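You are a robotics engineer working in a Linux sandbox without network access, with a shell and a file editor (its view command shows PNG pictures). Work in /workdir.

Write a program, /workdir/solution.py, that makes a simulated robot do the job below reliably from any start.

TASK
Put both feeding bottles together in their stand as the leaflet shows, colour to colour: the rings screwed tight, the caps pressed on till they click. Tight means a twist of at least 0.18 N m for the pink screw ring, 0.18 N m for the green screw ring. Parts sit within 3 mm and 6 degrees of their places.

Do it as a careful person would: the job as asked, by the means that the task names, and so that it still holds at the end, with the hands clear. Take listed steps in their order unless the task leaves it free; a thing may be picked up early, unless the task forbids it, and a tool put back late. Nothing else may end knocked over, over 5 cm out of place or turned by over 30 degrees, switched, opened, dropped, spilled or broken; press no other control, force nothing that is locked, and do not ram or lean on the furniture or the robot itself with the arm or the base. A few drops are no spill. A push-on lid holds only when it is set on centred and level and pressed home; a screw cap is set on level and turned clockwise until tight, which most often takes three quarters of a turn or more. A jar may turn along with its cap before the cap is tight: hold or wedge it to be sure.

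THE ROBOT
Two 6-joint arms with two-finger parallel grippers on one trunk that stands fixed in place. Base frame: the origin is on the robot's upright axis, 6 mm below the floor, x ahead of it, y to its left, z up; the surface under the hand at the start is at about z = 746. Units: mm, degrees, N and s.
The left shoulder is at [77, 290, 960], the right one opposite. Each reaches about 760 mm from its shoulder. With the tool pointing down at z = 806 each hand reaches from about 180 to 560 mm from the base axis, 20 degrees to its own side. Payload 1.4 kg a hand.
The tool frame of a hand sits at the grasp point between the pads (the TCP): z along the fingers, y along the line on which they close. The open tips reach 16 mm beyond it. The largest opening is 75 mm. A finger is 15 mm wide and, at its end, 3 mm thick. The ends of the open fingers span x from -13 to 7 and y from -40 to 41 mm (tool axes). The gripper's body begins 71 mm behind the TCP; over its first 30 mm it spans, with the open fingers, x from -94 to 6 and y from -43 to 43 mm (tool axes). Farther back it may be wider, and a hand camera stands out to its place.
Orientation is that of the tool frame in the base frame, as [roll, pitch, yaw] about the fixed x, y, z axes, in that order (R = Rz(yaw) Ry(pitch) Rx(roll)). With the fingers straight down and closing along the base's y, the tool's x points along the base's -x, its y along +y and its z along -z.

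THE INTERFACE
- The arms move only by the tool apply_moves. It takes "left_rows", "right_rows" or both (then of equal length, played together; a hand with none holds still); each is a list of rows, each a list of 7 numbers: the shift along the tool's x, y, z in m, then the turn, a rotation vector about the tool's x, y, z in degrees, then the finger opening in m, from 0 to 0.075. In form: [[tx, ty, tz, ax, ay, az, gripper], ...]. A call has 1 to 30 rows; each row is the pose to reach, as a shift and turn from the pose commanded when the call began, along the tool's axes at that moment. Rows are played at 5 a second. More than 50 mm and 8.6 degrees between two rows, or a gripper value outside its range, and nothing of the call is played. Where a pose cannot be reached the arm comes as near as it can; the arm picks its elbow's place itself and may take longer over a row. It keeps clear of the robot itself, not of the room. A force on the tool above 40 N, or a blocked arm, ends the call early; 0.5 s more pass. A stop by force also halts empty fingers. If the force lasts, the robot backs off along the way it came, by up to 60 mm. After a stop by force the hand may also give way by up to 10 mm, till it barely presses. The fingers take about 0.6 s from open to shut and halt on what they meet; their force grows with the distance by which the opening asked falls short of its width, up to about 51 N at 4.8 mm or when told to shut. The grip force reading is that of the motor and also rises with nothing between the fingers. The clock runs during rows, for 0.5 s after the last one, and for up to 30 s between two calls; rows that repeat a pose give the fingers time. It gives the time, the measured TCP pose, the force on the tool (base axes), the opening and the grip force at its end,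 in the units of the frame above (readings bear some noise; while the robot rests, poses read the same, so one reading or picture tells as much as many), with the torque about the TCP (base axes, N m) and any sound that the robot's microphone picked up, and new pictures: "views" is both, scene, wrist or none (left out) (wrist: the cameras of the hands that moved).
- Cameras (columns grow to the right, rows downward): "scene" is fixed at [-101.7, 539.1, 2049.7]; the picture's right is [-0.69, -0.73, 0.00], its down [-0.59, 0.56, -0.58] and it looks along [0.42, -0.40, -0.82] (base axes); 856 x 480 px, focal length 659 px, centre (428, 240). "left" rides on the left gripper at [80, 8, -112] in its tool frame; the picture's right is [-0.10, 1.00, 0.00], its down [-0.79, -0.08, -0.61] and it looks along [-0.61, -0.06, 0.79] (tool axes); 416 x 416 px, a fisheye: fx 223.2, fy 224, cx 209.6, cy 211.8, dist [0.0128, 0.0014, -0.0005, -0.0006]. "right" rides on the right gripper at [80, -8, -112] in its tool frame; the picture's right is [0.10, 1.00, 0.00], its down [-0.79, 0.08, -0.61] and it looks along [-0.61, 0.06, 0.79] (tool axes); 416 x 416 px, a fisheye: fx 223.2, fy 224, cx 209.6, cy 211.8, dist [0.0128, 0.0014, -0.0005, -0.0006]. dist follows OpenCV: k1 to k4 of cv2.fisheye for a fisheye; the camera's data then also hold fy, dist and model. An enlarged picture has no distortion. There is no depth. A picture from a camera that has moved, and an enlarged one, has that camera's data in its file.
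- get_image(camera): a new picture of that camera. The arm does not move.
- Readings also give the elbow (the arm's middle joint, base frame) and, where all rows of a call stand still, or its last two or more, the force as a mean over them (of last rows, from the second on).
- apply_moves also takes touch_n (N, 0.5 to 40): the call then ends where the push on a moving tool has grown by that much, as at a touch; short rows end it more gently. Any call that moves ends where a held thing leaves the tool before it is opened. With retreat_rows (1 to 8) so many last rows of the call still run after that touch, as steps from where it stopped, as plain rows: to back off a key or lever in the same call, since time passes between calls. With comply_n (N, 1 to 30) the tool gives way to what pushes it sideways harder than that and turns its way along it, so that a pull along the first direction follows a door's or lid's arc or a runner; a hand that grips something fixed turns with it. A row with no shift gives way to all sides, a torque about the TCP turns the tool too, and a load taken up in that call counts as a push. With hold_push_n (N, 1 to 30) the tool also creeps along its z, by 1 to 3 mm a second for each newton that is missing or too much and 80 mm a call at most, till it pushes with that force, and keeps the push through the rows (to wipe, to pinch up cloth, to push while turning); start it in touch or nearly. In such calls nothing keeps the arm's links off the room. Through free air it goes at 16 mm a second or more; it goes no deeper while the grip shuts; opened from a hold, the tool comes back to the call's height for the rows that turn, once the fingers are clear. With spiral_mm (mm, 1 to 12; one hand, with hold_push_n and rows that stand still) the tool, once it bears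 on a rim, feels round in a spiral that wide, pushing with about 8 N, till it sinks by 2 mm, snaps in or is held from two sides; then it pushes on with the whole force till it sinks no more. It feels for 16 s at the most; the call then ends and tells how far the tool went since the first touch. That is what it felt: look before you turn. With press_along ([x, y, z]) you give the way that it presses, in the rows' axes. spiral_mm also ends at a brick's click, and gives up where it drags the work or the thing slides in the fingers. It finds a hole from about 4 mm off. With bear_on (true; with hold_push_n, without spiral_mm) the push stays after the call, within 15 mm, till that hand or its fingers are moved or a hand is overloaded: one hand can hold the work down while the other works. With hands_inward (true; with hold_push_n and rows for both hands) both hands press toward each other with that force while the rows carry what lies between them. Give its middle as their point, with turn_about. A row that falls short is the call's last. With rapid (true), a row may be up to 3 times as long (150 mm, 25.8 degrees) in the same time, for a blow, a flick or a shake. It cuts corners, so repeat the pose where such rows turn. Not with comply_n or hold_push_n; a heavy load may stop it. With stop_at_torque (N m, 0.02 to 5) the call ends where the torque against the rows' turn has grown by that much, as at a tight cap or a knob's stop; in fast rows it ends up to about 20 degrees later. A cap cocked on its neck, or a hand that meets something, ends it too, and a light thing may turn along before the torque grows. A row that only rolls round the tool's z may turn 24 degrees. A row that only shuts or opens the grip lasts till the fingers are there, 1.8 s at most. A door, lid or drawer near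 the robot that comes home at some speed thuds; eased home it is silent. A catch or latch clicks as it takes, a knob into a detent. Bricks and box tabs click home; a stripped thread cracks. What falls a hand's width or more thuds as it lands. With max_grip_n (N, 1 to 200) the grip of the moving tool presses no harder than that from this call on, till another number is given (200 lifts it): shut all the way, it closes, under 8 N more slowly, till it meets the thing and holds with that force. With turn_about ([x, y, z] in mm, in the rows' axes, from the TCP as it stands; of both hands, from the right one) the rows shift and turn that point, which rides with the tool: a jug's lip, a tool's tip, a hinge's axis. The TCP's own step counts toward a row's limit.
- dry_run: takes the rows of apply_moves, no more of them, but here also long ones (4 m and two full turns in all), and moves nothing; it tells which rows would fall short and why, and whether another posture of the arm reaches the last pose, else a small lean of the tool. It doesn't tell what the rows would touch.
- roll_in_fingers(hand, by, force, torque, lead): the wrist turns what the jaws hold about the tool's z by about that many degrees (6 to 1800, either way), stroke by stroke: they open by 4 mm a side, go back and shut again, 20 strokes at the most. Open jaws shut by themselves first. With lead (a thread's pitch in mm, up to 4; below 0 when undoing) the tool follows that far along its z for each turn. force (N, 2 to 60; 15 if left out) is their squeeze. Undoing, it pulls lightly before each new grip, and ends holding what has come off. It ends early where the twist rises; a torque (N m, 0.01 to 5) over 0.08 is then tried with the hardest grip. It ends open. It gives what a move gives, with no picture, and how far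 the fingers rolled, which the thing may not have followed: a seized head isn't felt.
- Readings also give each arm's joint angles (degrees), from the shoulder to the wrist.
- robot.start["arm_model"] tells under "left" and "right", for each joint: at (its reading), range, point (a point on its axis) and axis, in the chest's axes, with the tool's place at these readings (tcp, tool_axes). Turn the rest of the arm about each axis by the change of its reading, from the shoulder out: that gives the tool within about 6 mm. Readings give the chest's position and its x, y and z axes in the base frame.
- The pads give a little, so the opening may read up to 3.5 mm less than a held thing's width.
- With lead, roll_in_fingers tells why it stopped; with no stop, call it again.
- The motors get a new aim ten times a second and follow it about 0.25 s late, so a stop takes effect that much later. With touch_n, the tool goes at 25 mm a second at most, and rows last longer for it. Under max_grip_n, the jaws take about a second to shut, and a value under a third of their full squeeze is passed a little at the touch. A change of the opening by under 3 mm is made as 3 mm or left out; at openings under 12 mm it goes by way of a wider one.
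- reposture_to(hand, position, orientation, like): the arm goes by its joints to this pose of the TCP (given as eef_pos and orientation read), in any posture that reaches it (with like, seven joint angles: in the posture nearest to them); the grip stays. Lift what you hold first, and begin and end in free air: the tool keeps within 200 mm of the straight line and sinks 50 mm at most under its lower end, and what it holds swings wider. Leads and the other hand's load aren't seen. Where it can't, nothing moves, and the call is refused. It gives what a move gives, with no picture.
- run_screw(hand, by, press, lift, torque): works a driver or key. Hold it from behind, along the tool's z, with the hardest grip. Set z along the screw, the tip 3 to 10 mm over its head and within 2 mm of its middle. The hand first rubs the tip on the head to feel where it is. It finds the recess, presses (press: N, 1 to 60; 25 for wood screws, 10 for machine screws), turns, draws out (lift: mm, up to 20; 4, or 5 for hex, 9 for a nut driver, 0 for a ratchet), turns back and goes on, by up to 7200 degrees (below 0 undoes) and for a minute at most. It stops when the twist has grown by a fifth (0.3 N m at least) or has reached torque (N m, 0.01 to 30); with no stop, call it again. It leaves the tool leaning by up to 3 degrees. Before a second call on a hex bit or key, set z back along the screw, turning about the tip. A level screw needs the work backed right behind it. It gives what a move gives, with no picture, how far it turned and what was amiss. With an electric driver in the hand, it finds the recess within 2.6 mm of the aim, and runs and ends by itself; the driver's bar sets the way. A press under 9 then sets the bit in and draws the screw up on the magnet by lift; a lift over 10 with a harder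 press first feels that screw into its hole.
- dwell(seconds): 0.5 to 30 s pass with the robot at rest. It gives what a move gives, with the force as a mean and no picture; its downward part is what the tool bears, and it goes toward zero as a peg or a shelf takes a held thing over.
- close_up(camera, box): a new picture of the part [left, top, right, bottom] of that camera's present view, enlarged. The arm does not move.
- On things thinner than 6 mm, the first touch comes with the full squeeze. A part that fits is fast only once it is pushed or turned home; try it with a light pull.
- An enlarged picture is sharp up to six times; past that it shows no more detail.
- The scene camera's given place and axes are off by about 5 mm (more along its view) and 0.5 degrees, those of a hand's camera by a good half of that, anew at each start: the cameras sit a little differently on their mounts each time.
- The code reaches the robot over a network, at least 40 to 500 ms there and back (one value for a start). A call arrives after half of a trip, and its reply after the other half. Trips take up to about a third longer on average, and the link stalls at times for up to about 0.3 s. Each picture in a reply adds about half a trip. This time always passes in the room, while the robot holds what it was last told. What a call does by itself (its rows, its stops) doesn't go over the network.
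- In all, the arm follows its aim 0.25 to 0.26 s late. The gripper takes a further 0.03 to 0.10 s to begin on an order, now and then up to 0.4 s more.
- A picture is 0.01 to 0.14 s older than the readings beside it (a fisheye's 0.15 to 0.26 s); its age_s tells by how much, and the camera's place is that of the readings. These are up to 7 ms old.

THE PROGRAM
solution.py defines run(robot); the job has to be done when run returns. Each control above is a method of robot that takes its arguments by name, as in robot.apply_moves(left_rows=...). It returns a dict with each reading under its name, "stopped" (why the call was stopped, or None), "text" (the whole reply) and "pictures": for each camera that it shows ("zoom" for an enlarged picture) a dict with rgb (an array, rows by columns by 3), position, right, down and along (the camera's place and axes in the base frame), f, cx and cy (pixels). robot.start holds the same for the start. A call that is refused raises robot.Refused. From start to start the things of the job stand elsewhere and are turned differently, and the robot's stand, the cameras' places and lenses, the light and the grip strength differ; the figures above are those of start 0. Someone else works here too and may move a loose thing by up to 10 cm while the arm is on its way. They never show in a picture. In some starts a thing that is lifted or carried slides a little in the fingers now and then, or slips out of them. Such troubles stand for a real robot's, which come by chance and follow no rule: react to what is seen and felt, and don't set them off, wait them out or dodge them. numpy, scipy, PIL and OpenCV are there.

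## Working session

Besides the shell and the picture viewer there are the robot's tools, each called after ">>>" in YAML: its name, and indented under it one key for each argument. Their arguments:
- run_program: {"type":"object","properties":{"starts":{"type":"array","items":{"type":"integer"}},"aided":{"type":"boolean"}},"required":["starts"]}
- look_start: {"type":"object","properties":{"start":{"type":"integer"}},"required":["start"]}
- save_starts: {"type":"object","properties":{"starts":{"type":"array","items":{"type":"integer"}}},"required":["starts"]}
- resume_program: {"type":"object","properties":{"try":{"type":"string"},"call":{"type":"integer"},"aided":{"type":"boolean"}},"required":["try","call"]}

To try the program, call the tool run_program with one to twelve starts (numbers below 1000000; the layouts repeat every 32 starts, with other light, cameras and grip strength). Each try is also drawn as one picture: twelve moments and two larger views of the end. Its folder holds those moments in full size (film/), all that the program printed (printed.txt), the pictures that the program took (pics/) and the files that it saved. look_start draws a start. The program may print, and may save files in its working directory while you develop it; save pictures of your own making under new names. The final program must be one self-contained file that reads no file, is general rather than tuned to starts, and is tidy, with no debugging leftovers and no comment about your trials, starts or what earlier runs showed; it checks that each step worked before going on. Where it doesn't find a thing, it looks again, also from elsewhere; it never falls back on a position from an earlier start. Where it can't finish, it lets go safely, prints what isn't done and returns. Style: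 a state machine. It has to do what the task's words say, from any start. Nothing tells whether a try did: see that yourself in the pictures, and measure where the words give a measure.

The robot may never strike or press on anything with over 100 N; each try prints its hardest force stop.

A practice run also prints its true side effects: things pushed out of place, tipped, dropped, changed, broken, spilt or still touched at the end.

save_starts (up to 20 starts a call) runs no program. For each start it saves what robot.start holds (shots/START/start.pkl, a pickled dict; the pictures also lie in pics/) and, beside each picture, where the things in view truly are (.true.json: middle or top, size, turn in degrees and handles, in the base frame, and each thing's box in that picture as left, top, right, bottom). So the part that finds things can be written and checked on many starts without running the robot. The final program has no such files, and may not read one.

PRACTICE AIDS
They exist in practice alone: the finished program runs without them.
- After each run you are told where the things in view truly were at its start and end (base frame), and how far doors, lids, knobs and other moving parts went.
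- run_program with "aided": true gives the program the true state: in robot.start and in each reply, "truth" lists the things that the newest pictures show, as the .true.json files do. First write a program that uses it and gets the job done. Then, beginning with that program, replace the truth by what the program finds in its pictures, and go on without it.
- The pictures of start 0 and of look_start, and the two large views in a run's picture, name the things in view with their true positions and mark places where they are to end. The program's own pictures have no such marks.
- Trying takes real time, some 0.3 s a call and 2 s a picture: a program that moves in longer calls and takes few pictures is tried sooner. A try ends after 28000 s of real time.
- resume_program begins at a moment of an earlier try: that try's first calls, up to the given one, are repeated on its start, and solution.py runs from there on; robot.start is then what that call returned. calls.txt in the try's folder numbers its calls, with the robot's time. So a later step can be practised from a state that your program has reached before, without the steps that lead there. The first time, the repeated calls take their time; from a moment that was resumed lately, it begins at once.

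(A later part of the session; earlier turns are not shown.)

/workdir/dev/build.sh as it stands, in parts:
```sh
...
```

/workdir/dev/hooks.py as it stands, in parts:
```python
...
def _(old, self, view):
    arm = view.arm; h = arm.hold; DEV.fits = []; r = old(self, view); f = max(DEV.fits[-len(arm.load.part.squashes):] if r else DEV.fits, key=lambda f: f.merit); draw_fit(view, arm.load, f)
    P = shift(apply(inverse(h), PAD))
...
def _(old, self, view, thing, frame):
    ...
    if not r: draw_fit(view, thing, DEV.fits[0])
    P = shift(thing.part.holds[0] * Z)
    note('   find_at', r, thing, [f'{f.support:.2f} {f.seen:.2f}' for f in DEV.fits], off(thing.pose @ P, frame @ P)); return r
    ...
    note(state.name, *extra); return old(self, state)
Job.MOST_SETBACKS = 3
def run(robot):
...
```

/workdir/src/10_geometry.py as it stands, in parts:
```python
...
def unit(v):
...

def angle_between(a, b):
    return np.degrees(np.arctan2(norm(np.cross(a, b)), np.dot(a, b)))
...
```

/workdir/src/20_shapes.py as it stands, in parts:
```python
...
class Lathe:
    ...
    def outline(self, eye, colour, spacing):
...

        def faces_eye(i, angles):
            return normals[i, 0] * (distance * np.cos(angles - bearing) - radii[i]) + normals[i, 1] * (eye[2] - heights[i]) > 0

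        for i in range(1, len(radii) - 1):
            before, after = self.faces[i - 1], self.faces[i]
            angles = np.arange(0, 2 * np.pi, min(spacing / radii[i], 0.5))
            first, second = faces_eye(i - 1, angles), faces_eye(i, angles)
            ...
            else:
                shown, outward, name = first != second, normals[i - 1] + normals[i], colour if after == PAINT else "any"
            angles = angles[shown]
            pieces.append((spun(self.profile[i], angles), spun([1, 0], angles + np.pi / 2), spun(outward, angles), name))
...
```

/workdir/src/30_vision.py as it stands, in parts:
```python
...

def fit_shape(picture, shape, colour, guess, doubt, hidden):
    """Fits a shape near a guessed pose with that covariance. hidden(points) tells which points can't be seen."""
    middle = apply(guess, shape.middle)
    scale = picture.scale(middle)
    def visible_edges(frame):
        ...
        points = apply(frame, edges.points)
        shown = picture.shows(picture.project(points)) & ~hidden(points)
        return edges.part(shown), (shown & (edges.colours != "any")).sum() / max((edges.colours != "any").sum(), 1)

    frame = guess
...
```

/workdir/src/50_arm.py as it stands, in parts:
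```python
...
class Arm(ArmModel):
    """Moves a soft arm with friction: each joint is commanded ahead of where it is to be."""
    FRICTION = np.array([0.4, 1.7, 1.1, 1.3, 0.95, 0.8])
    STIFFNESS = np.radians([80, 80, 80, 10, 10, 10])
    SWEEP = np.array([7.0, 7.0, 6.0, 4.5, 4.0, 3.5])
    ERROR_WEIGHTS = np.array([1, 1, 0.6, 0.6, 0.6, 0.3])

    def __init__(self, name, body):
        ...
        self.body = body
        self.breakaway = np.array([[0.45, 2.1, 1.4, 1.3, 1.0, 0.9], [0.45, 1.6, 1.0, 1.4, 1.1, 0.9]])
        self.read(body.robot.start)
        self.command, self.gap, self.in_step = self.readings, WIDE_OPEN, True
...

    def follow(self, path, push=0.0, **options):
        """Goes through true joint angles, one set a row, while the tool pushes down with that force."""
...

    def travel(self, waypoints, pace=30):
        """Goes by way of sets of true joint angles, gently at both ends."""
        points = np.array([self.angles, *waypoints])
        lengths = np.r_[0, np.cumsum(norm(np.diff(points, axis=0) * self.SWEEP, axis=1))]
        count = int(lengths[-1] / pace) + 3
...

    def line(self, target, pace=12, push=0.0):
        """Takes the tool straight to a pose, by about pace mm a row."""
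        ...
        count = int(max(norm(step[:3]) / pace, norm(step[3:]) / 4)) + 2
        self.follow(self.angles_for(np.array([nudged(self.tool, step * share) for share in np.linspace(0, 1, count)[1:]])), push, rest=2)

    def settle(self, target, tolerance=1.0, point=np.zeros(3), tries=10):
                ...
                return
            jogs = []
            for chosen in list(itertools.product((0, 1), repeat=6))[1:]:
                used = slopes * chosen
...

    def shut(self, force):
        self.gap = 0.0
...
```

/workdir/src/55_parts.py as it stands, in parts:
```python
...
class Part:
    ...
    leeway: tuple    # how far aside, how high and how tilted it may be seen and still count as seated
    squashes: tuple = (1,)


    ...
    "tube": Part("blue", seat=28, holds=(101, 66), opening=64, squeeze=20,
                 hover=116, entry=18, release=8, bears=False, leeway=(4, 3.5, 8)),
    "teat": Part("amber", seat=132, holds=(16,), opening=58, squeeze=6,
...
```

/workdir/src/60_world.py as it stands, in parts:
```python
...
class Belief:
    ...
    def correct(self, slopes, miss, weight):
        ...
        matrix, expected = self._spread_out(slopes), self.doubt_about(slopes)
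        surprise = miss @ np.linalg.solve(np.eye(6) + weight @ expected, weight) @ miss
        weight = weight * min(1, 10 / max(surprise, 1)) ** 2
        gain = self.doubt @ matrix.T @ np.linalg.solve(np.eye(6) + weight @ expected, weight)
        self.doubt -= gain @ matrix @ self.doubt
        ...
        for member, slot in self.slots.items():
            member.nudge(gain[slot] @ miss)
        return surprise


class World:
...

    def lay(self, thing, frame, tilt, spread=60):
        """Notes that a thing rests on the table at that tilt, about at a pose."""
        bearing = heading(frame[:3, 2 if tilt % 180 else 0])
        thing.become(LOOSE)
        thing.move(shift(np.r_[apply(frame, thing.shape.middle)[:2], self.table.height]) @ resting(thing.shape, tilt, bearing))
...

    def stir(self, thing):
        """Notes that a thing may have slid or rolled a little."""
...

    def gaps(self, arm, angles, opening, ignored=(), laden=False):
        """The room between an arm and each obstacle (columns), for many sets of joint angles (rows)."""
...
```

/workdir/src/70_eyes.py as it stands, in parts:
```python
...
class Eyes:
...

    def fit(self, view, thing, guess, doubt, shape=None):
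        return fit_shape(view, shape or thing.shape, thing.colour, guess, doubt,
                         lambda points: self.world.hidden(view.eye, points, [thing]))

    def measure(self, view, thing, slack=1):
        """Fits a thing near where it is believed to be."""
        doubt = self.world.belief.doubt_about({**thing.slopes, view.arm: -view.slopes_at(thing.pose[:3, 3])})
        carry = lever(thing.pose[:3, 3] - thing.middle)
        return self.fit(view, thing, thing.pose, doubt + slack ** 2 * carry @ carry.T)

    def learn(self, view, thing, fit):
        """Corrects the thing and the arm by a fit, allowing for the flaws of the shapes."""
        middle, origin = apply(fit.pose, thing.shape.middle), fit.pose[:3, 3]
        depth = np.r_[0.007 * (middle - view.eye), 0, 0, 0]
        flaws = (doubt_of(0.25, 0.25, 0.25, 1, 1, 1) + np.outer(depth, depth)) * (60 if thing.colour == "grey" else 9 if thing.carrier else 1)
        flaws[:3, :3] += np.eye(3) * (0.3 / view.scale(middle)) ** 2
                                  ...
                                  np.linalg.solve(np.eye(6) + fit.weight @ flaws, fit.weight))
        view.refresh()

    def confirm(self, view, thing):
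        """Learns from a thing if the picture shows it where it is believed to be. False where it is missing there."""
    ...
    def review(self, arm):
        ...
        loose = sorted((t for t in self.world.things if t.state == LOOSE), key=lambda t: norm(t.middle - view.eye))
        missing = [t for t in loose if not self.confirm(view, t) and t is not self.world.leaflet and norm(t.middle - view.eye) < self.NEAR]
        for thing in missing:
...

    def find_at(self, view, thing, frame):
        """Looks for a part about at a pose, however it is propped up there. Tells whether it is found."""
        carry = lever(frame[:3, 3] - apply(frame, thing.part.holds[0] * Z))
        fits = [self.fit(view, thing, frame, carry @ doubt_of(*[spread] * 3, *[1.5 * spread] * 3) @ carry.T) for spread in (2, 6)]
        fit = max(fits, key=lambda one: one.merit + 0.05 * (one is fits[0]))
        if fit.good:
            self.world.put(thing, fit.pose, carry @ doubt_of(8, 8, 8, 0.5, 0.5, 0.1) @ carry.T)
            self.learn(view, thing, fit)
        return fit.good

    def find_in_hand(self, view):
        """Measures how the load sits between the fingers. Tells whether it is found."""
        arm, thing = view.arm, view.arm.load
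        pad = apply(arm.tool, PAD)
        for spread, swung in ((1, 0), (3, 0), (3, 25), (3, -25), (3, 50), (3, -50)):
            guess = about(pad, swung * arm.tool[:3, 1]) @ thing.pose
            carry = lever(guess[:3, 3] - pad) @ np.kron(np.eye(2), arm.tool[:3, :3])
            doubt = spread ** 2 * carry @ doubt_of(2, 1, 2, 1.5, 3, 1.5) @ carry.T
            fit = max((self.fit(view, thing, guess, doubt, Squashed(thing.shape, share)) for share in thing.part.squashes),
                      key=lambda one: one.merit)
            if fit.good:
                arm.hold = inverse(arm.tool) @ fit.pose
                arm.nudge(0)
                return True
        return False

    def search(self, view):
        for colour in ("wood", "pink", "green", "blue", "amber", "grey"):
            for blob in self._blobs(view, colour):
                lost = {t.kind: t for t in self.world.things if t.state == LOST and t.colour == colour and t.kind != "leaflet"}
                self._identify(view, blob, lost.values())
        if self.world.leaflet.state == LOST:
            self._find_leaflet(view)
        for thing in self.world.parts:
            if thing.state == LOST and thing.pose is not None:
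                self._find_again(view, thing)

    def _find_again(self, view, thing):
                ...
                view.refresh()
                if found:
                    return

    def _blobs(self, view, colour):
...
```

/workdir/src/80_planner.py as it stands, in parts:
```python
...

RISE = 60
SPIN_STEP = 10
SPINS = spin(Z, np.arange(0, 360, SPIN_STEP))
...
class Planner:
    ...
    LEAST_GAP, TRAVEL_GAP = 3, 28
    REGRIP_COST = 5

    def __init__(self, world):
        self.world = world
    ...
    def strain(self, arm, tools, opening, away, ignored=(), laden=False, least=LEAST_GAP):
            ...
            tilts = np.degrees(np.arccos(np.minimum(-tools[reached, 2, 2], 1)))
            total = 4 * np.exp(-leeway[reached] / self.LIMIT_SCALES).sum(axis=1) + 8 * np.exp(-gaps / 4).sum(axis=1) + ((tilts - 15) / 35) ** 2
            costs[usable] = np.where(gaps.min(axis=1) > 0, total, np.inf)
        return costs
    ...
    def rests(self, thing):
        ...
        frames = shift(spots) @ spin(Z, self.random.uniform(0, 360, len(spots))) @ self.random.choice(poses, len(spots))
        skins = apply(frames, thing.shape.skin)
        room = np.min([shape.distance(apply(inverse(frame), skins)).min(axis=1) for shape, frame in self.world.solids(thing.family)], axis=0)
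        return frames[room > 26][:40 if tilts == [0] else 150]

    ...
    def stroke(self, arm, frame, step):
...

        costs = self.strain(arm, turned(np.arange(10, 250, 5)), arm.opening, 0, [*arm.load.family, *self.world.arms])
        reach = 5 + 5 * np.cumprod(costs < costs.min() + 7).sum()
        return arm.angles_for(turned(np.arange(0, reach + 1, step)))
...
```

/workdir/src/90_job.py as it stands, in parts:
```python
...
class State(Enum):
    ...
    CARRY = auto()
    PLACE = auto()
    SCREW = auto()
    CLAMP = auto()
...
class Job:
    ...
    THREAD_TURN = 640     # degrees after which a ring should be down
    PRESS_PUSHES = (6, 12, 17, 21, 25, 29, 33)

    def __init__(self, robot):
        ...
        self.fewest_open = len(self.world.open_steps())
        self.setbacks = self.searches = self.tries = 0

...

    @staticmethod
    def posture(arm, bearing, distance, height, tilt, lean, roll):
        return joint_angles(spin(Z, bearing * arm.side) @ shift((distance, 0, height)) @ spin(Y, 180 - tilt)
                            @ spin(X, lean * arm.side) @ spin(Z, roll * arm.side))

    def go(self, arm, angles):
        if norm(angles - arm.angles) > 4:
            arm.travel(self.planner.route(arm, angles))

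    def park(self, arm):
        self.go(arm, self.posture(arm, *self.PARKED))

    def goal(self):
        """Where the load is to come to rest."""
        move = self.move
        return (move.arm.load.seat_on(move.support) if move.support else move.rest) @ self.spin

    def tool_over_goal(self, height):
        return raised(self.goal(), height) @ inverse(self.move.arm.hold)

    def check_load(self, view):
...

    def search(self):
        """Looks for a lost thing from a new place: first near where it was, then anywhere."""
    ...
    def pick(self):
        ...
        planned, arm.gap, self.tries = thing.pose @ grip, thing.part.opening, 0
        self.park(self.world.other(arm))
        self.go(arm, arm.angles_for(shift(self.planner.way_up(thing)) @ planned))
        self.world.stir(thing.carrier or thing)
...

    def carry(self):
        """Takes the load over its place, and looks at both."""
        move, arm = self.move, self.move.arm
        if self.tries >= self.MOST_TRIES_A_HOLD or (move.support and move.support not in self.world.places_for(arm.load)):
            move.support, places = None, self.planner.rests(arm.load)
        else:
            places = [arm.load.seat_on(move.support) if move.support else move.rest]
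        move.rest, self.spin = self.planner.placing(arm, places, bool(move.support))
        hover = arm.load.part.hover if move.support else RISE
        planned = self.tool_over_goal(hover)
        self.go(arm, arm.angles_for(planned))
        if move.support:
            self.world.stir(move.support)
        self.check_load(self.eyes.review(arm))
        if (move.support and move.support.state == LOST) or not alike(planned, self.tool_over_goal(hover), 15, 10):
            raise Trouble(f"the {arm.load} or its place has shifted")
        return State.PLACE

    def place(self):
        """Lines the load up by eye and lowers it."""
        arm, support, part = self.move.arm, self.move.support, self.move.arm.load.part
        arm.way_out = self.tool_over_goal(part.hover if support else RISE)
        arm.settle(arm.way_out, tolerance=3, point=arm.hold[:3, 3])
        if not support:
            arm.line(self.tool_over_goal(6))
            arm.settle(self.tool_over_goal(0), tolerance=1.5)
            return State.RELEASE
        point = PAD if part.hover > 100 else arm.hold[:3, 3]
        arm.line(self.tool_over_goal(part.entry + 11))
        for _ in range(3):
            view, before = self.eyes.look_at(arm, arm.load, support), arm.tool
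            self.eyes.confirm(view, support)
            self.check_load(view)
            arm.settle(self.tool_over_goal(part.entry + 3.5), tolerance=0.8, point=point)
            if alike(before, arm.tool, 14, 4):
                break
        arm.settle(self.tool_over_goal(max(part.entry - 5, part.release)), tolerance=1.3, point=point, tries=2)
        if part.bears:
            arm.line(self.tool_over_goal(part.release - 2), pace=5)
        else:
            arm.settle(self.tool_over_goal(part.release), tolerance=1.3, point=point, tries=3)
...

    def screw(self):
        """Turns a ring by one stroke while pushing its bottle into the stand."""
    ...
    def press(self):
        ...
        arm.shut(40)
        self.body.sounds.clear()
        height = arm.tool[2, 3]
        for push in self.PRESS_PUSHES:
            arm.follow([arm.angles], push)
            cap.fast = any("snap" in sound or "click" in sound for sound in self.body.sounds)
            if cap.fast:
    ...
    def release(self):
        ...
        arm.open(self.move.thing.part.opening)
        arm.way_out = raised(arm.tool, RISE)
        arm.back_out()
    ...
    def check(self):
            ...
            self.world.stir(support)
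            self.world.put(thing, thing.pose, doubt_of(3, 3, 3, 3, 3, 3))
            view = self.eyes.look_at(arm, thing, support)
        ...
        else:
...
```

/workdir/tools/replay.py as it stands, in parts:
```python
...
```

View /workdir/view/a.png

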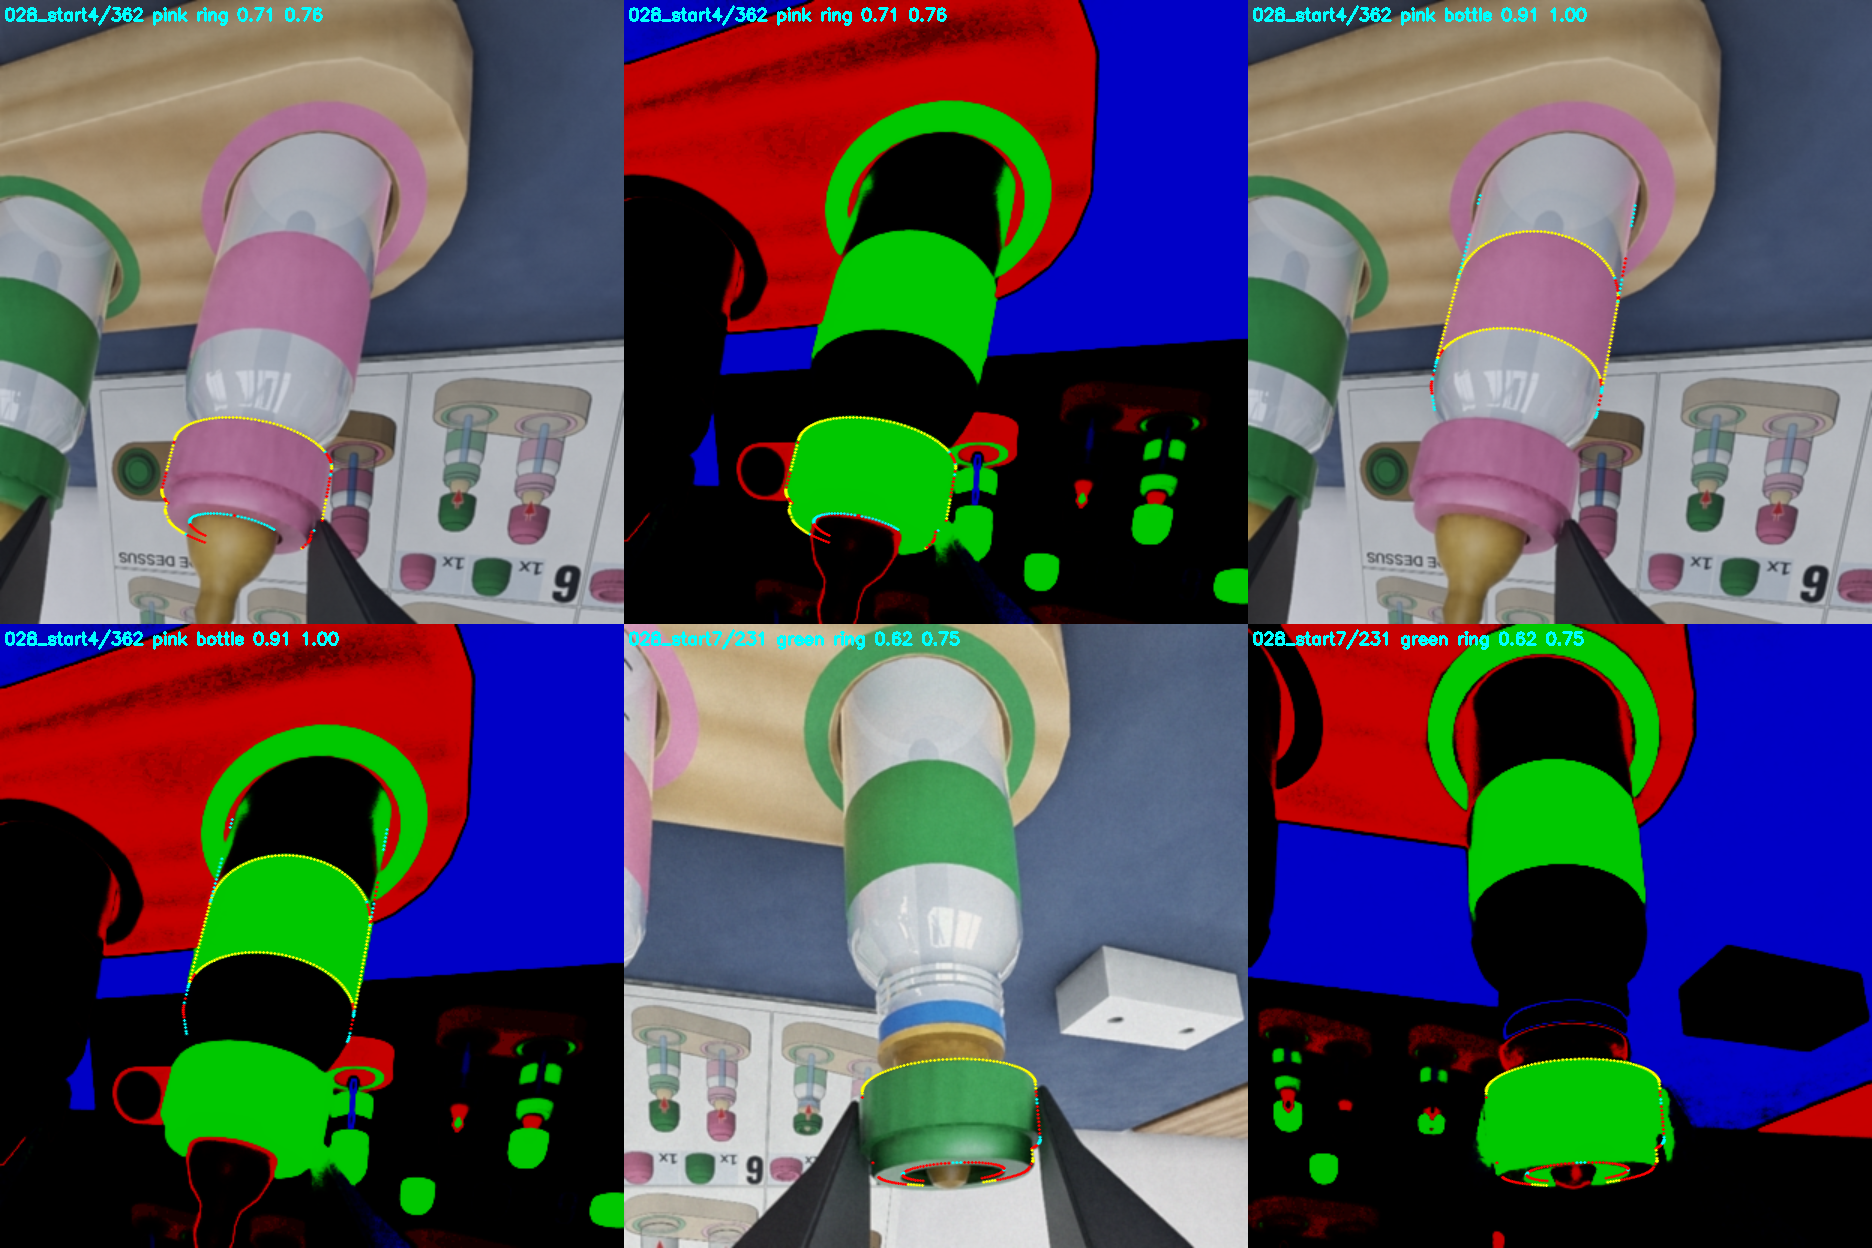

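```bash
cd /workdir && python3 - <<'E'
import sys; sys.path.insert(0,'tools'); from ed import *
# ---- vision
sub(20,'''        def faces_eye(i, angles):
            return normals[i, 0] * (distance * np.cos(angles - bearing) - radii[i]) + normals[i, 1] * (eye[2] - heights[i]) > 0
''','''        def faces_eye(i, angles):
            return normals[i, 0] * (distance * np.cos(angles - bearing) - radii[i]) + normals[i, 1] * (eye[2] - heights[i]) > 0

        def gleams(i):
            return normals[i, 1] > 0.95 and 0 < eye[2] - heights[i] < 0.4 * distance
''')
sub(20,'''                shown, outward, name = first != second, normals[i - 1] + normals[i], colour if after == PAINT else "any"
''','''                shown, outward = first != second, normals[i - 1] + normals[i]
                name = colour if after == PAINT and not gleams(i) else "any"
''')
sub(30,'''def fit_shape(picture, shape, colour, guess, doubt, hidden):
    """Fits a shape near a guessed pose with that covariance. hidden(points) tells which points can't be seen."""
''','''def fit_shape(picture, shape, colour, guess, doubt, hidden, blends):
    """Fits a shape near a guessed pose with that covariance.

    hidden(points) tells which points can't be seen, and blends(points) which show against the shape's own colour.
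    """
''')
sub(30,'''        shown = picture.shows(picture.project(points)) & ~hidden(points)
        return edges.part(shown), (shown & (edges.colours != "any")).sum() / max((edges.colours != "any").sum(), 1)
''','''        shown, coloured = picture.shows(picture.project(points)) & ~hidden(points), (edges.colours != "any").sum()
        edges.colours = np.where(blends(points), "any", edges.colours)
        return edges.part(shown), (shown & (edges.colours != "any")).sum() / max(coloured, 1)
''')
between(70,'''    def fit(self, view, thing, guess''','''    def measure(''','''    def fit(self, view, thing, guess, doubt, shape=None):
        backdrop = np.zeros(view.rgb.shape[:2], np.uint8)
        for other in self.world.parts:
            if other is not thing and other.colour == thing.colour and other.state != LOST:
                backdrop |= view.cover(apply(other.pose, other.shape.painted))
        fingers = hand_balls(1, view.arm.opening)[:2 * len(FINGER_BALLS)]

        def blends(points):
            mirrored = (cdist(points, apply(view.arm.tool, fingers[:, :3])) - fingers[:, 3]).min(axis=1) < 5
            return mirrored | (sample(backdrop, view.project(points)) > 0)

        return fit_shape(view, shape or thing.shape, thing.colour, guess, doubt,
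                         lambda points: self.world.hidden(view.eye, points, [thing]), blends)

''')
between(70,'''    def learn(''','''    def confirm(''','''    @staticmethod
    def _trust(view, thing, fit):
        """The weight of a fit, allowing for the flaws of the shapes."""
        middle = apply(fit.pose, thing.shape.middle)
        depth, carry = np.r_[0.007 * (middle - view.eye), 0, 0, 0], lever(fit.pose[:3, 3] - middle)
        flaws = (doubt_of(0.25, 0.25, 0.25, 1, 1, 1) + np.outer(depth, depth)) * (60 if thing.colour == "grey" else 9 if thing.carrier else 1)
        flaws[:3, :3] += np.eye(3) * (0.3 / view.scale(middle)) ** 2
        return np.linalg.solve(np.eye(6) + fit.weight @ carry @ flaws @ carry.T, fit.weight)

    def learn(self, view, thing, fit):
        """Corrects the thing and the arm by a fit."""
        slopes = {**thing.slopes, view.arm: -view.slopes_at(fit.pose[:3, 3])}
        self.world.belief.correct(slopes, step_between(thing.pose, fit.pose), self._trust(view, thing, fit))
        view.refresh()

''')
between(70,'''        missing = [t for t in loose''','''        view.refresh()
        self.search''','''        tops = [t.riders[-1] for t in loose if t.riders]
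        missing = [t for t in loose + tops if not self.confirm(view, t) and t is not self.world.leaflet]
        for thing in missing:
            if norm(thing.middle - view.eye) < self.NEAR and (thing.carrier or thing).state == LOOSE:
                self.world.stir(thing.carrier or thing)
                if not self.confirm(self.look_at(arm, thing), thing):
                    thing.become(LOST)
''')
between(70,'''        pad = apply(arm.tool, PAD)
        for spread''','''    def search(''','''        pad = apply(arm.tool, PAD)

        def doubt_at(frame, *deviations):
            carry = lever(frame[:3, 3] - pad) @ np.kron(np.eye(2), arm.tool[:3, :3])
            return carry @ doubt_of(*deviations) @ carry.T

        def fits(spread, swung):
            guess = about(pad, swung * arm.tool[:3, 1]) @ thing.pose
            doubt = spread ** 2 * doubt_at(guess, 2, 1, 2, 1.5, 3, 1.5)
            return [self.fit(view, thing, guess, doubt, Squashed(thing.shape, share)) for share in thing.part.squashes]

        fit = max(fits(0.7, 0), key=lambda one: one.merit)
        for swung in (0, 25, -25, 50, -50):
            if fit.support < (0.72 if swung else 0.9):
                fit = max([fit, *fits(3, swung)], key=lambda one: one.merit + 0.06 * (one is fit))
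        if fit.good:
            miss, weight = step_between(thing.pose, fit.pose), self._trust(view, thing, fit)
            doubt = doubt_at(thing.pose, 0.7, 1.2, 0.7, 1, 2, 1)
            doubt *= max(1, surprise_of(miss, weight, doubt) / 8) ** 2
            arm.hold = inverse(arm.tool) @ nudged(thing.pose, np.linalg.solve(np.linalg.inv(doubt) + weight, weight @ miss))
            arm.nudge(0)
        return fit.good

''')
sub(10,'''def angle_between(''','''def surprise_of(miss, weight, doubt):
    """The square of a measured miss, in standard deviations of both the measurement and what was expected."""
    return miss @ np.linalg.solve(np.eye(6) + weight @ doubt, weight) @ miss


def angle_between(''')
sub(60,'''        surprise = miss @ np.linalg.solve(np.eye(6) + weight @ expected, weight) @ miss
        weight = weight * min(1, 10 / max(surprise, 1)) ** 2
''','''        weight = weight / max(1, surprise_of(miss, weight, expected) / 10) ** 2
''')
sub(60,'''            member.nudge(gain[slot] @ miss)
        return surprise
''','''            member.nudge(gain[slot] @ miss)
''')
sub(60,'''    def gaps(self, arm''','''    def room(self, points, ignored=()):
        """How far each point is from the nearest solid."""
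        return np.min([shape.distance(apply(inverse(frame), points)) for shape, frame in self.solids(ignored)], axis=0)

    def gaps(self, arm''')
# ---- planner
sub(80,'RISE = 60\n','RISE, CLEAR = 60, 45\n')
sub(80,'''            total = 4 * np.exp(-leeway[reached] / self.LIMIT_SCALES).sum(axis=1) + 8 * np.exp(-gaps / 4).sum(axis=1) + ((tilts - 15) / 35) ** 2
''','''            sight = self.world.room(apply(tools[reached], self.SIGHT_LINE), ignored).min(axis=1)
            total = (4 * np.exp(-leeway[reached] / self.LIMIT_SCALES).sum(axis=1) + 8 * np.exp(-gaps / 4).sum(axis=1)
                     + 3 * np.exp(-np.maximum(sight, 0) / 8) + ((tilts - 15) / 35) ** 2)
''')
sub(80,'''    REGRIP_COST = 5
''','''    REGRIP_COST = 5
    SIGHT_LINE = np.linspace((76, 0, -92), (58, 0, -40), 3)
''')
sub(80,'''        skins = apply(frames, thing.shape.skin)
        room = np.min([shape.distance(apply(inverse(frame), skins)).min(axis=1) for shape, frame in self.world.solids(thing.family)], axis=0)
''','''        room = self.world.room(apply(frames, thing.shape.skin), thing.family).min(axis=1)
''')
sub(80,"arm.opening, 0, [*arm.load.family, *self.world.arms])\n        reach","arm.opening, CLEAR * Z, [*arm.load.family, *self.world.arms])\n        reach")
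# ---- arm
sub(50,'''    FRICTION = np.array([0.4, 1.7, 1.1, 1.3, 0.95, 0.8])
''','''    # How far each joint trails its command (degrees): by dry friction, and by friction and droop for each N m of weight.
    DRY_FRICTION = np.array([0.43, 0.37, 0.6, 1.17, 0.98, 0.82])
    LOAD_FRICTION = np.array([0, 0.128, 0.066, 0.15, 0.6, 0])
    DROOP = np.array([0, 0.026, 0.04, 0.2, 0.2, 0])
''')
sub(50,"ERROR_WEIGHTS = np.array([1, 1, 0.6, 0.6, 0.6, 0.3])","ERROR_WEIGHTS = np.array([1, 1, 0.45, 0.5, 0.5, 0.3])\n    STICTION = np.array([[0.08, 0.35, 0.1, 0.3, 0.08, 0.05], [0.07, 0.05, -0.15, 0, 0.1, 0.05]])")
sub(50,"        self.breakaway = np.array([[0.45, 2.1, 1.4, 1.3, 1.0, 0.9], [0.45, 1.6, 1.0, 1.4, 1.1, 0.9]])\n","        self.stiction = self.STICTION.copy()\n")
between(50,'''    def follow(''','''    def travel(''','''    def lag(self, readings):
        """How far ahead each joint has to be commanded to bear its weight, and how much more to get it moving."""
        torques = weight_torques(readings)
        return -self.DROOP * torques, self.DRY_FRICTION + self.LOAD_FRICTION * abs(torques)

    def follow(self, path, push=0.0, **options):
        """Goes through true joint angles, one set a row, while the tool pushes down with that force."""
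        ways, commands = np.zeros(6), []
        for start, end in itertools.pairwise([self.readings] + [self.readings_for(angles) for angles in path]):
            ways += np.minimum(abs(end - start) / 0.1, 1) * (np.sign(end - start) - ways)
            droop, friction = self.lag(end)
            pushing = joint_torques(end + self.errors[self.OFFSETS], np.r_[-push * Z, 0, 0, 0]) / self.STIFFNESS
            commands.append(end + droop + ways * friction + pushing)
        self.play(commands, **options)

''')
sub(50,'''        points = np.array([self.angles, *waypoints])
''','''        points, self.stiction = np.array([self.angles, *waypoints]), (self.stiction + self.STICTION) / 2
''')
between(50,'''            jogs = []
''','''    def shut(''','''            jogs, before, (droop, friction) = [], self.readings, self.lag(self.readings)
            for chosen in list(itertools.product((0, 1), repeat=6))[1:]:
                used = slopes * chosen
                jog = np.linalg.solve(used.T @ used + np.diag(0.02 * effects), used.T @ error)
                jogs.append((norm(used @ jog - error) ** 2 + effects * chosen @ (0.02 * jog ** 2 + (0.05 * friction) ** 2), jog))
            jog = min(jogs, key=lambda option: option[0])[1]
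            ways, rising = np.sign(jog), np.int32(jog > 0)
            calm = before + droop + jog + 0.3 * ways * friction
            peak = before + droop + jog + ways * (friction + self.stiction[rising, joints])
            self.play([calm, peak, peak, calm], rest=0)
            learnt = self.stiction[rising, joints] + 0.7 * ways * (jog - self.readings + before)
            self.stiction[rising, joints] = np.clip(learnt, -0.7 * friction, friction)
            tolerance *= 1.06

    def relax(self):
        """Stops pushing on whatever the tool touches."""
        for _ in range(3):
            droop, friction = self.lag(self.readings)
            if np.any(abs(self.command - self.readings - droop) > 0.7 * friction):
                self.play(np.linspace(self.command, self.readings + droop, 3)[1:], rest=0)

''')
sub(50,"    def line(self, target, pace=12, push=0.0):","    def line(self, target, pace=12):")
sub(50,"np.linspace(0, 1, count)[1:]])), push, rest=2)","np.linspace(0, 1, count)[1:]])), rest=2)")
# ---- job
sub(90,'''    PLACE = auto()
''','''    SET_DOWN = auto()
    ALIGN = auto()
    LOWER = auto()
''')
sub(90,'''    PRESS_PUSHES =''','''    # The camera judges distance least well, so a part that strikes its support is tried nearer and farther (mm).
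    PROBES = (0, 1.3, -1.3, 2.6, -2.6)
    PRESS_PUSHES =''')
sub(90,"self.setbacks = self.searches = self.tries = 0","self.setbacks = self.searches = self.tries = self.probe = 0")
sub(90,'''        return raised(self.goal(), height) @ inverse(self.move.arm.hold)
''','''        tool = raised(self.goal(), height) @ inverse(self.move.arm.hold)
        toward_camera = unit((apply(tool, CAMERA_BALLS[0, :3]) - self.goal()[:3, 3]) * [1, 1, 0])
        return shift(self.PROBES[self.probe] * toward_camera) @ tool

    def settle_load(self, height, **options):
        """Brings the point of the load that first meets its support over its goal."""
        arm, part = self.move.arm, self.move.arm.load.part
        arm.settle(self.tool_over_goal(height), point=apply(arm.hold, part.guide * Z), **options)

    def load_height(self):
        return (self.move.arm.load.pose - self.goal())[2, 3]
''')
sub(55,'''    squashes: tuple = (1,)
''','''    guide: float = 0  # height on its axis of what has to enter its support
    squashes: tuple = (1,)  # shares of its width to which the fingers may narrow it
''')
sub(55,"leeway=(4, 3.5, 8))","leeway=(4, 3.5, 8), guide=90)")
sub(90,'''        self.park(self.world.other(arm))
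        self.go(arm, arm.angles_for(shift(''','''        self.body.sounds.clear()
        self.park(self.world.other(arm))
        self.go(arm, arm.angles_for(shift(''')
sub(90,'''        self.body.sounds.clear()
        height = arm.tool''','''        height = arm.tool''')
sub(90,'''any("snap" in sound or "click" in sound for''','''any("snap" in sound for''')
between(90,'''    def carry(''','''    def screw(''','''    def carry(self):
        """Takes the load over its place, and looks at both."""
        move, arm, self.probe = self.move, self.move.arm, 0
        if self.tries >= self.MOST_TRIES_A_HOLD or move.support not in self.world.places_for(arm.load):
            move.support = None
        if move.support:
            places = [arm.load.seat_on(move.support)]
        else:
            places = self.planner.rests(arm.load) if self.tries or move.rest is None else [move.rest]
        move.rest, self.spin = self.planner.placing(arm, places, bool(move.support))
        hover = arm.load.part.hover if move.support else RISE
        planned = self.tool_over_goal(hover)
        self.go(arm, arm.angles_for(planned))
        if move.support:
            self.world.stir(move.support)
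        self.check_load(self.eyes.review(arm))
        if (move.support and move.support not in self.world.places_for(arm.load)) or not alike(planned, self.tool_over_goal(hover), 15, 10):
            raise Trouble(f"the {arm.load} or its place has shifted")
        arm.way_out = self.tool_over_goal(hover)
        self.settle_load(hover, tolerance=3)
        return State.ALIGN if move.support else State.SET_DOWN

    def set_down(self):
        """Lowers the load onto the table."""
        self.move.arm.line(self.tool_over_goal(6))
        self.move.arm.settle(self.tool_over_goal(0), tolerance=1.2)
        return State.RELEASE

    def align(self):
        """Lines the load up by eye just over its support."""
        arm, support, part = self.move.arm, self.move.support, self.move.arm.load.part
        arm.line(self.tool_over_goal(part.entry + 11))
        for _ in range(3):
            view, before = self.eyes.look_at(arm, arm.load, support), arm.tool
            self.eyes.confirm(view, support)
            self.check_load(view)
            self.settle_load(part.entry + 4, tolerance=0.8)
            if alike(before, arm.tool, 14, 4):
                break
        return State.LOWER

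    def lower(self):
        """Lowers the load into its place: gently at first, to feel whether it enters."""
        arm, part = self.move.arm, self.move.arm.load.part
        entered = max(part.entry - 7, part.release)
        self.settle_load(entered, tolerance=1.3, tries=3)
        if self.load_height() < entered + 3.7:
            if part.bears:
                arm.line(self.tool_over_goal(part.release - 2), pace=5)
            else:
                self.settle_load(part.release, tolerance=1.3, tries=3)
            if self.load_height() < max(entered - 1, part.release + 4):
                return {"ring": State.SCREW, "cap": State.PRESS}.get(arm.load.kind, State.RELEASE)
        if self.probe + 1 == len(self.PROBES):
            raise Trouble(f"the {arm.load} does not go down into its place")
        self.probe += 1
        return State.ALIGN

''')
sub(90,"arm.way_out = raised(arm.tool, RISE)","arm.way_out = raised(arm.tool, CLEAR)")
sub(90,'''            if not self.eyes.find_at(view, thing, thing.seat_on(support)):
                thing.become(LOST)
            if thing.state == LOST or not thing.sits_on(support):
                raise''','''            if not self.eyes.find_at(view, thing, thing.seat_on(support)) or not thing.sits_on(support):
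                thing.become(LOST)
                raise''')
sub(90,"State.CARRY, State.PLACE, State.CLAMP","State.CARRY, State.SET_DOWN, State.ALIGN, State.LOWER, State.CLAMP")
sub(90,"                    self.place()\n","                    self.set_down()\n")
sub('/workdir/dev/hooks.py',"f = max(DEV.fits[-len(arm.load.part.squashes):] if r else DEV.fits, key","f = max(DEV.fits, key")
sub('/workdir/tools/replay.py',"""    return S.fit_shape(p,shape,t.colour,c['guess'] if guess is None else guess,c['doubt'],lambda pts:W.hidden(p.place[:3,3],pts,[t]))""","""    E=S.Eyes.__new__(S.Eyes); E.world=W; p.eye=p.place[:3,3]
    for a in W.arms: a.tool=a.base@S.tool_frame(a.angles)
    p.arm=min(W.arms,key=lambda a:S.norm(S.apply(a.tool,[80,0,-112])-p.eye))
    return E.fit(p,t,c['guess'] if guess is None else guess,c['doubt'],shape)""")
between('/workdir/tools/replay.py',"if __name__",None,'''if __name__=='__main__':
    import collections
    st=collections.defaultdict(dict)
    for run in [os.path.basename(d) for r in sys.argv[1:] for d in sorted(glob.glob(f'/workdir/runs/{r}*'))]:
        for c in cases(run):
            why=[w for w in c['why'] if w not in('fits',)][0]
            if ('dist' in c['shot'] and why!='find_in_hand') or why=='_fit_new': continue
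            f=refit(c); d=st[name(c),why]; key=f"{run.replace('_start','s')}:{c['n']}"
            if key not in d or f.support>d[key][0]: d[key]=(f.support,c['fit'][1],f.seen)
    for k,v in sorted(st.items()): print(k,len(v),f'mean {np.mean([x[0] for x in v.values()]):.3f} was {np.mean([x[1] for x in v.values()]):.3f}',*[f'{n} {x[1]:.2f}>{x[0]:.2f}({x[2]:.1f})' for n,x in sorted(v.items(),key=lambda e:e[1])[:4]])
''')
E
grep -n "FRICTION" src/*.py | grep -v "_FRICTION"; export OMP_NUM_THREADS=1 OPENBLAS_NUM_THREADS=1; time python3 tools/replay.py 028
```

```text
('bottle', 'clamp') 3 mean 0.795 was 0.831 028s4:302 0.78>0.73(0.8) 028s15:435 0.84>0.82(0.8) 028s15:313 0.87>0.83(0.8)
('bottle', 'find_at') 10 mean 0.881 was 0.881 028s15:461 0.82>0.82(1.0) 028s7:76 0.85>0.85(1.0) 028s4:332 0.86>0.86(1.0) 028s7:55 0.87>0.87(1.0)
('bottle', 'find_in_hand') 21 mean 0.947 was 0.931 028s7:68 0.85>0.83(0.7) 028s15:73 0.86>0.89(0.7) 028s15:452 0.90>0.90(1.0) 028s15:448 0.90>0.90(1.0)
('bottle', 'measure') 62 mean 0.858 was 0.856 028s4:376 0.03>0.03(1.0) 028s4:344 0.57>0.57(0.1) 028s7:178 0.76>0.76(1.0) 028s15:165 0.77>0.77(1.0)
('cap', 'find_at') 1 mean 1.000 was 0.761 028s15:498 0.76>1.00(0.7)
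('cap', 'find_in_hand') 11 mean 0.985 was 0.764 028s15:513 0.85>0.93(0.6) 028s15:546 0.85>0.96(0.6) 028s15:509 0.92>0.99(0.5) 028s15:474 0.95>0.99(0.6)
('cap', 'measure') 3 mean 0.964 was 0.947 028s15:536 0.88>0.94(1.0) 028s15:467 0.98>0.98(1.0) 028s15:502 0.98>0.98(1.0)
('ring', 'find_at') 17 mean 0.954 was 0.935 028s4:362 0.67>0.83(0.8) 028s4:417 0.78>0.90(0.8) 028s4:260 0.93>0.91(0.8) 028s15:380 0.95>0.92(0.5)
('ring', 'find_in_hand') 19 mean 0.958 was 0.745 028s4:215 0.62>0.89(0.6) 028s4:375 0.78>0.90(0.7) 028s7:228 0.80>0.90(0.7) 028s15:229 0.82>0.90(0.6)
('ring', 'measure') 22 mean 0.947 was 0.877 028s4:407 0.61>0.82(0.1) 028s7:211 0.71>0.86(1.0) 028s15:428 0.91>0.87(0.6) 028s15:224 0.88>0.88(1.0)
('stand', 'measure') 19 mean 0.871 was 0.871 028s4:390 0.58>0.58(0.8) 028s7:68 0.80>0.80(0.5) 028s4:46 0.83>0.83(0.8) 028s7:46 0.83>0.83(0.5)
('teat', 'find_at') 6 mean 0.981 was 0.981 028s4:170 0.93>0.93(1.0) 028s4:198 0.97>0.97(1.0) 028s15:219 0.99>0.99(1.0) 028s15:165 0.99>0.99(1.0)
('teat', 'find_in_hand') 13 mean 0.941 was 0.911 028s4:158 0.79>0.79(0.7) 028s7:166 0.85>0.90(0.6) 028s4:163 0.90>0.91(0.7) 028s4:186 0.88>0.92(0.7)
('teat', 'measure') 8 mean 0.819 was 0.811 028s15:136 0.00>0.00(1.0) 028s7:185 0.86>0.86(1.0) 028s15:142 0.87>0.89(1.0) 028s15:201 0.91>0.91(1.0)
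('tube', 'find_at') 6 mean 0.961 was 0.891 028s7:106 0.87>0.87(0.3) 028s15:106 0.95>0.95(0.4) 028s15:132 0.97>0.97(0.8) 028s4:110 0.89>0.98(0.3)
('tube', 'find_in_hand') 14 mean 0.927 was 0.896 028s4:120 0.75>0.78(0.7) 028s15:122 0.84>0.83(0.3) 028s7:119 0.82>0.83(0.8) 028s4:141 0.88>0.86(0.3)
('tube', 'measure') 9 mean 0.914 was 0.909 028s4:114 0.81>0.81(1.0) 028s4:64 0.85>0.85(1.0) 028s7:112 0.87>0.87(1.0) 028s15:110 0.88>0.88(1.0)
real	0m12.836s
user	0m12.599s
sys	0m0.224s
```

```bash
cd /workdir && python3 - <<'E'
import sys; sys.path.insert(0,'tools'); from ed import *
between(60,'''    def lay(''','''    def stir(''','''    def floor(self, thing, frame):
        """The height of what a thing at a pose can rest on: the table, or for a bottle the bottom of a hole."""
        in_stand = (thing.kind == "bottle" and self.stand.pose is not None
                    and self.stand.shape.distance(apply(inverse(self.stand.pose), frame[:3, 3] + 10 * Z)) < 0)
        return self.table.height + in_stand * PARTS["bottle"].seat

    def lay(self, thing, frame, tilt):
        """Notes that a thing rests on its floor at that tilt, about at a pose."""
        bearing = heading(frame[:3, 2 if tilt % 180 else 0])
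        thing.become(LOOSE)
        thing.move(shift(np.r_[apply(frame, thing.shape.middle)[:2], self.floor(thing, frame)]) @ resting(thing.shape, tilt, bearing))
        thing.turned, thing.fast = 0.0, False
        slack = 0.6 if tilt % 180 or thing is self.leaflet else 0.1
        turning = 20 if tilt % 180 or thing not in self.parts else 0.1
        self.belief.restart(thing, {self.table: self.RISE}, doubt_of(60, 60, 0.2 + slack, slack, slack, turning))

    def put(self, thing, frame):
        """Notes that a thing is about at a pose, whether it rests on its floor or is propped up there."""
        if apply(frame, thing.shape.corners)[:, 2].min() < self.floor(thing, frame) + 5:
            for tilt in thing.shape.rests:
                if abs(angle_between(frame[:3, 2], Z) - tilt) < 4:
                    return self.lay(thing, frame, tilt)
        thing.become(LOOSE)
        thing.move(frame)
        self.belief.restart(thing, {self.table: self.RISE}, doubt_of(8, 8, 8, 0.5, 0.5, 0.1))

''')
between(70,'''    def find_at(''','''    def find_in_hand(''','''    def find_at(self, view, thing, frame):
        """Looks for a thing about at a pose, however it is propped up there. Tells whether it is found."""
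        pivot = thing.part.holds[0] * Z if thing.kind in PARTS else thing.shape.middle
        carry = lever(frame[:3, 3] - apply(frame, pivot))
        fits = [self.fit(view, thing, frame, carry @ doubt_of(*[spread] * 3, *[1.5 * spread] * 3) @ carry.T) for spread in (2, 6)]
        fit = max(fits, key=lambda one: one.merit + 0.05 * (one is fits[0]))
        if fit.good:
            self.world.put(thing, fit.pose)
            self.learn(view, thing, fit)
        return fit.good

''')
sub(70,'''        for thing in self.world.parts:
            if thing.state == LOST and thing.pose is not None:''','''        for thing in [self.world.stand, *self.world.parts]:
            if thing.state == LOST and thing.pose is not None:''')
sub(70,'''                if found:
                    return
''','''                if found:
                    return self.world.note_seated()
''')
sub(90,"self.world.put(thing, thing.pose, doubt_of(3, 3, 3, 3, 3, 3))","thing.become(LOOSE)")
sub('/workdir/dev/hooks.py',"P = shift(thing.part.holds[0] * Z)","P = shift(thing.part.holds[0] * Z if thing.kind in PARTS else 0 * Z)")
sub('/workdir/dev/hooks.py',"Job.MOST_SETBACKS = 3","Job.MOST_SETBACKS = 4")
E
bash dev/build.sh
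```

```text
(no output)
```

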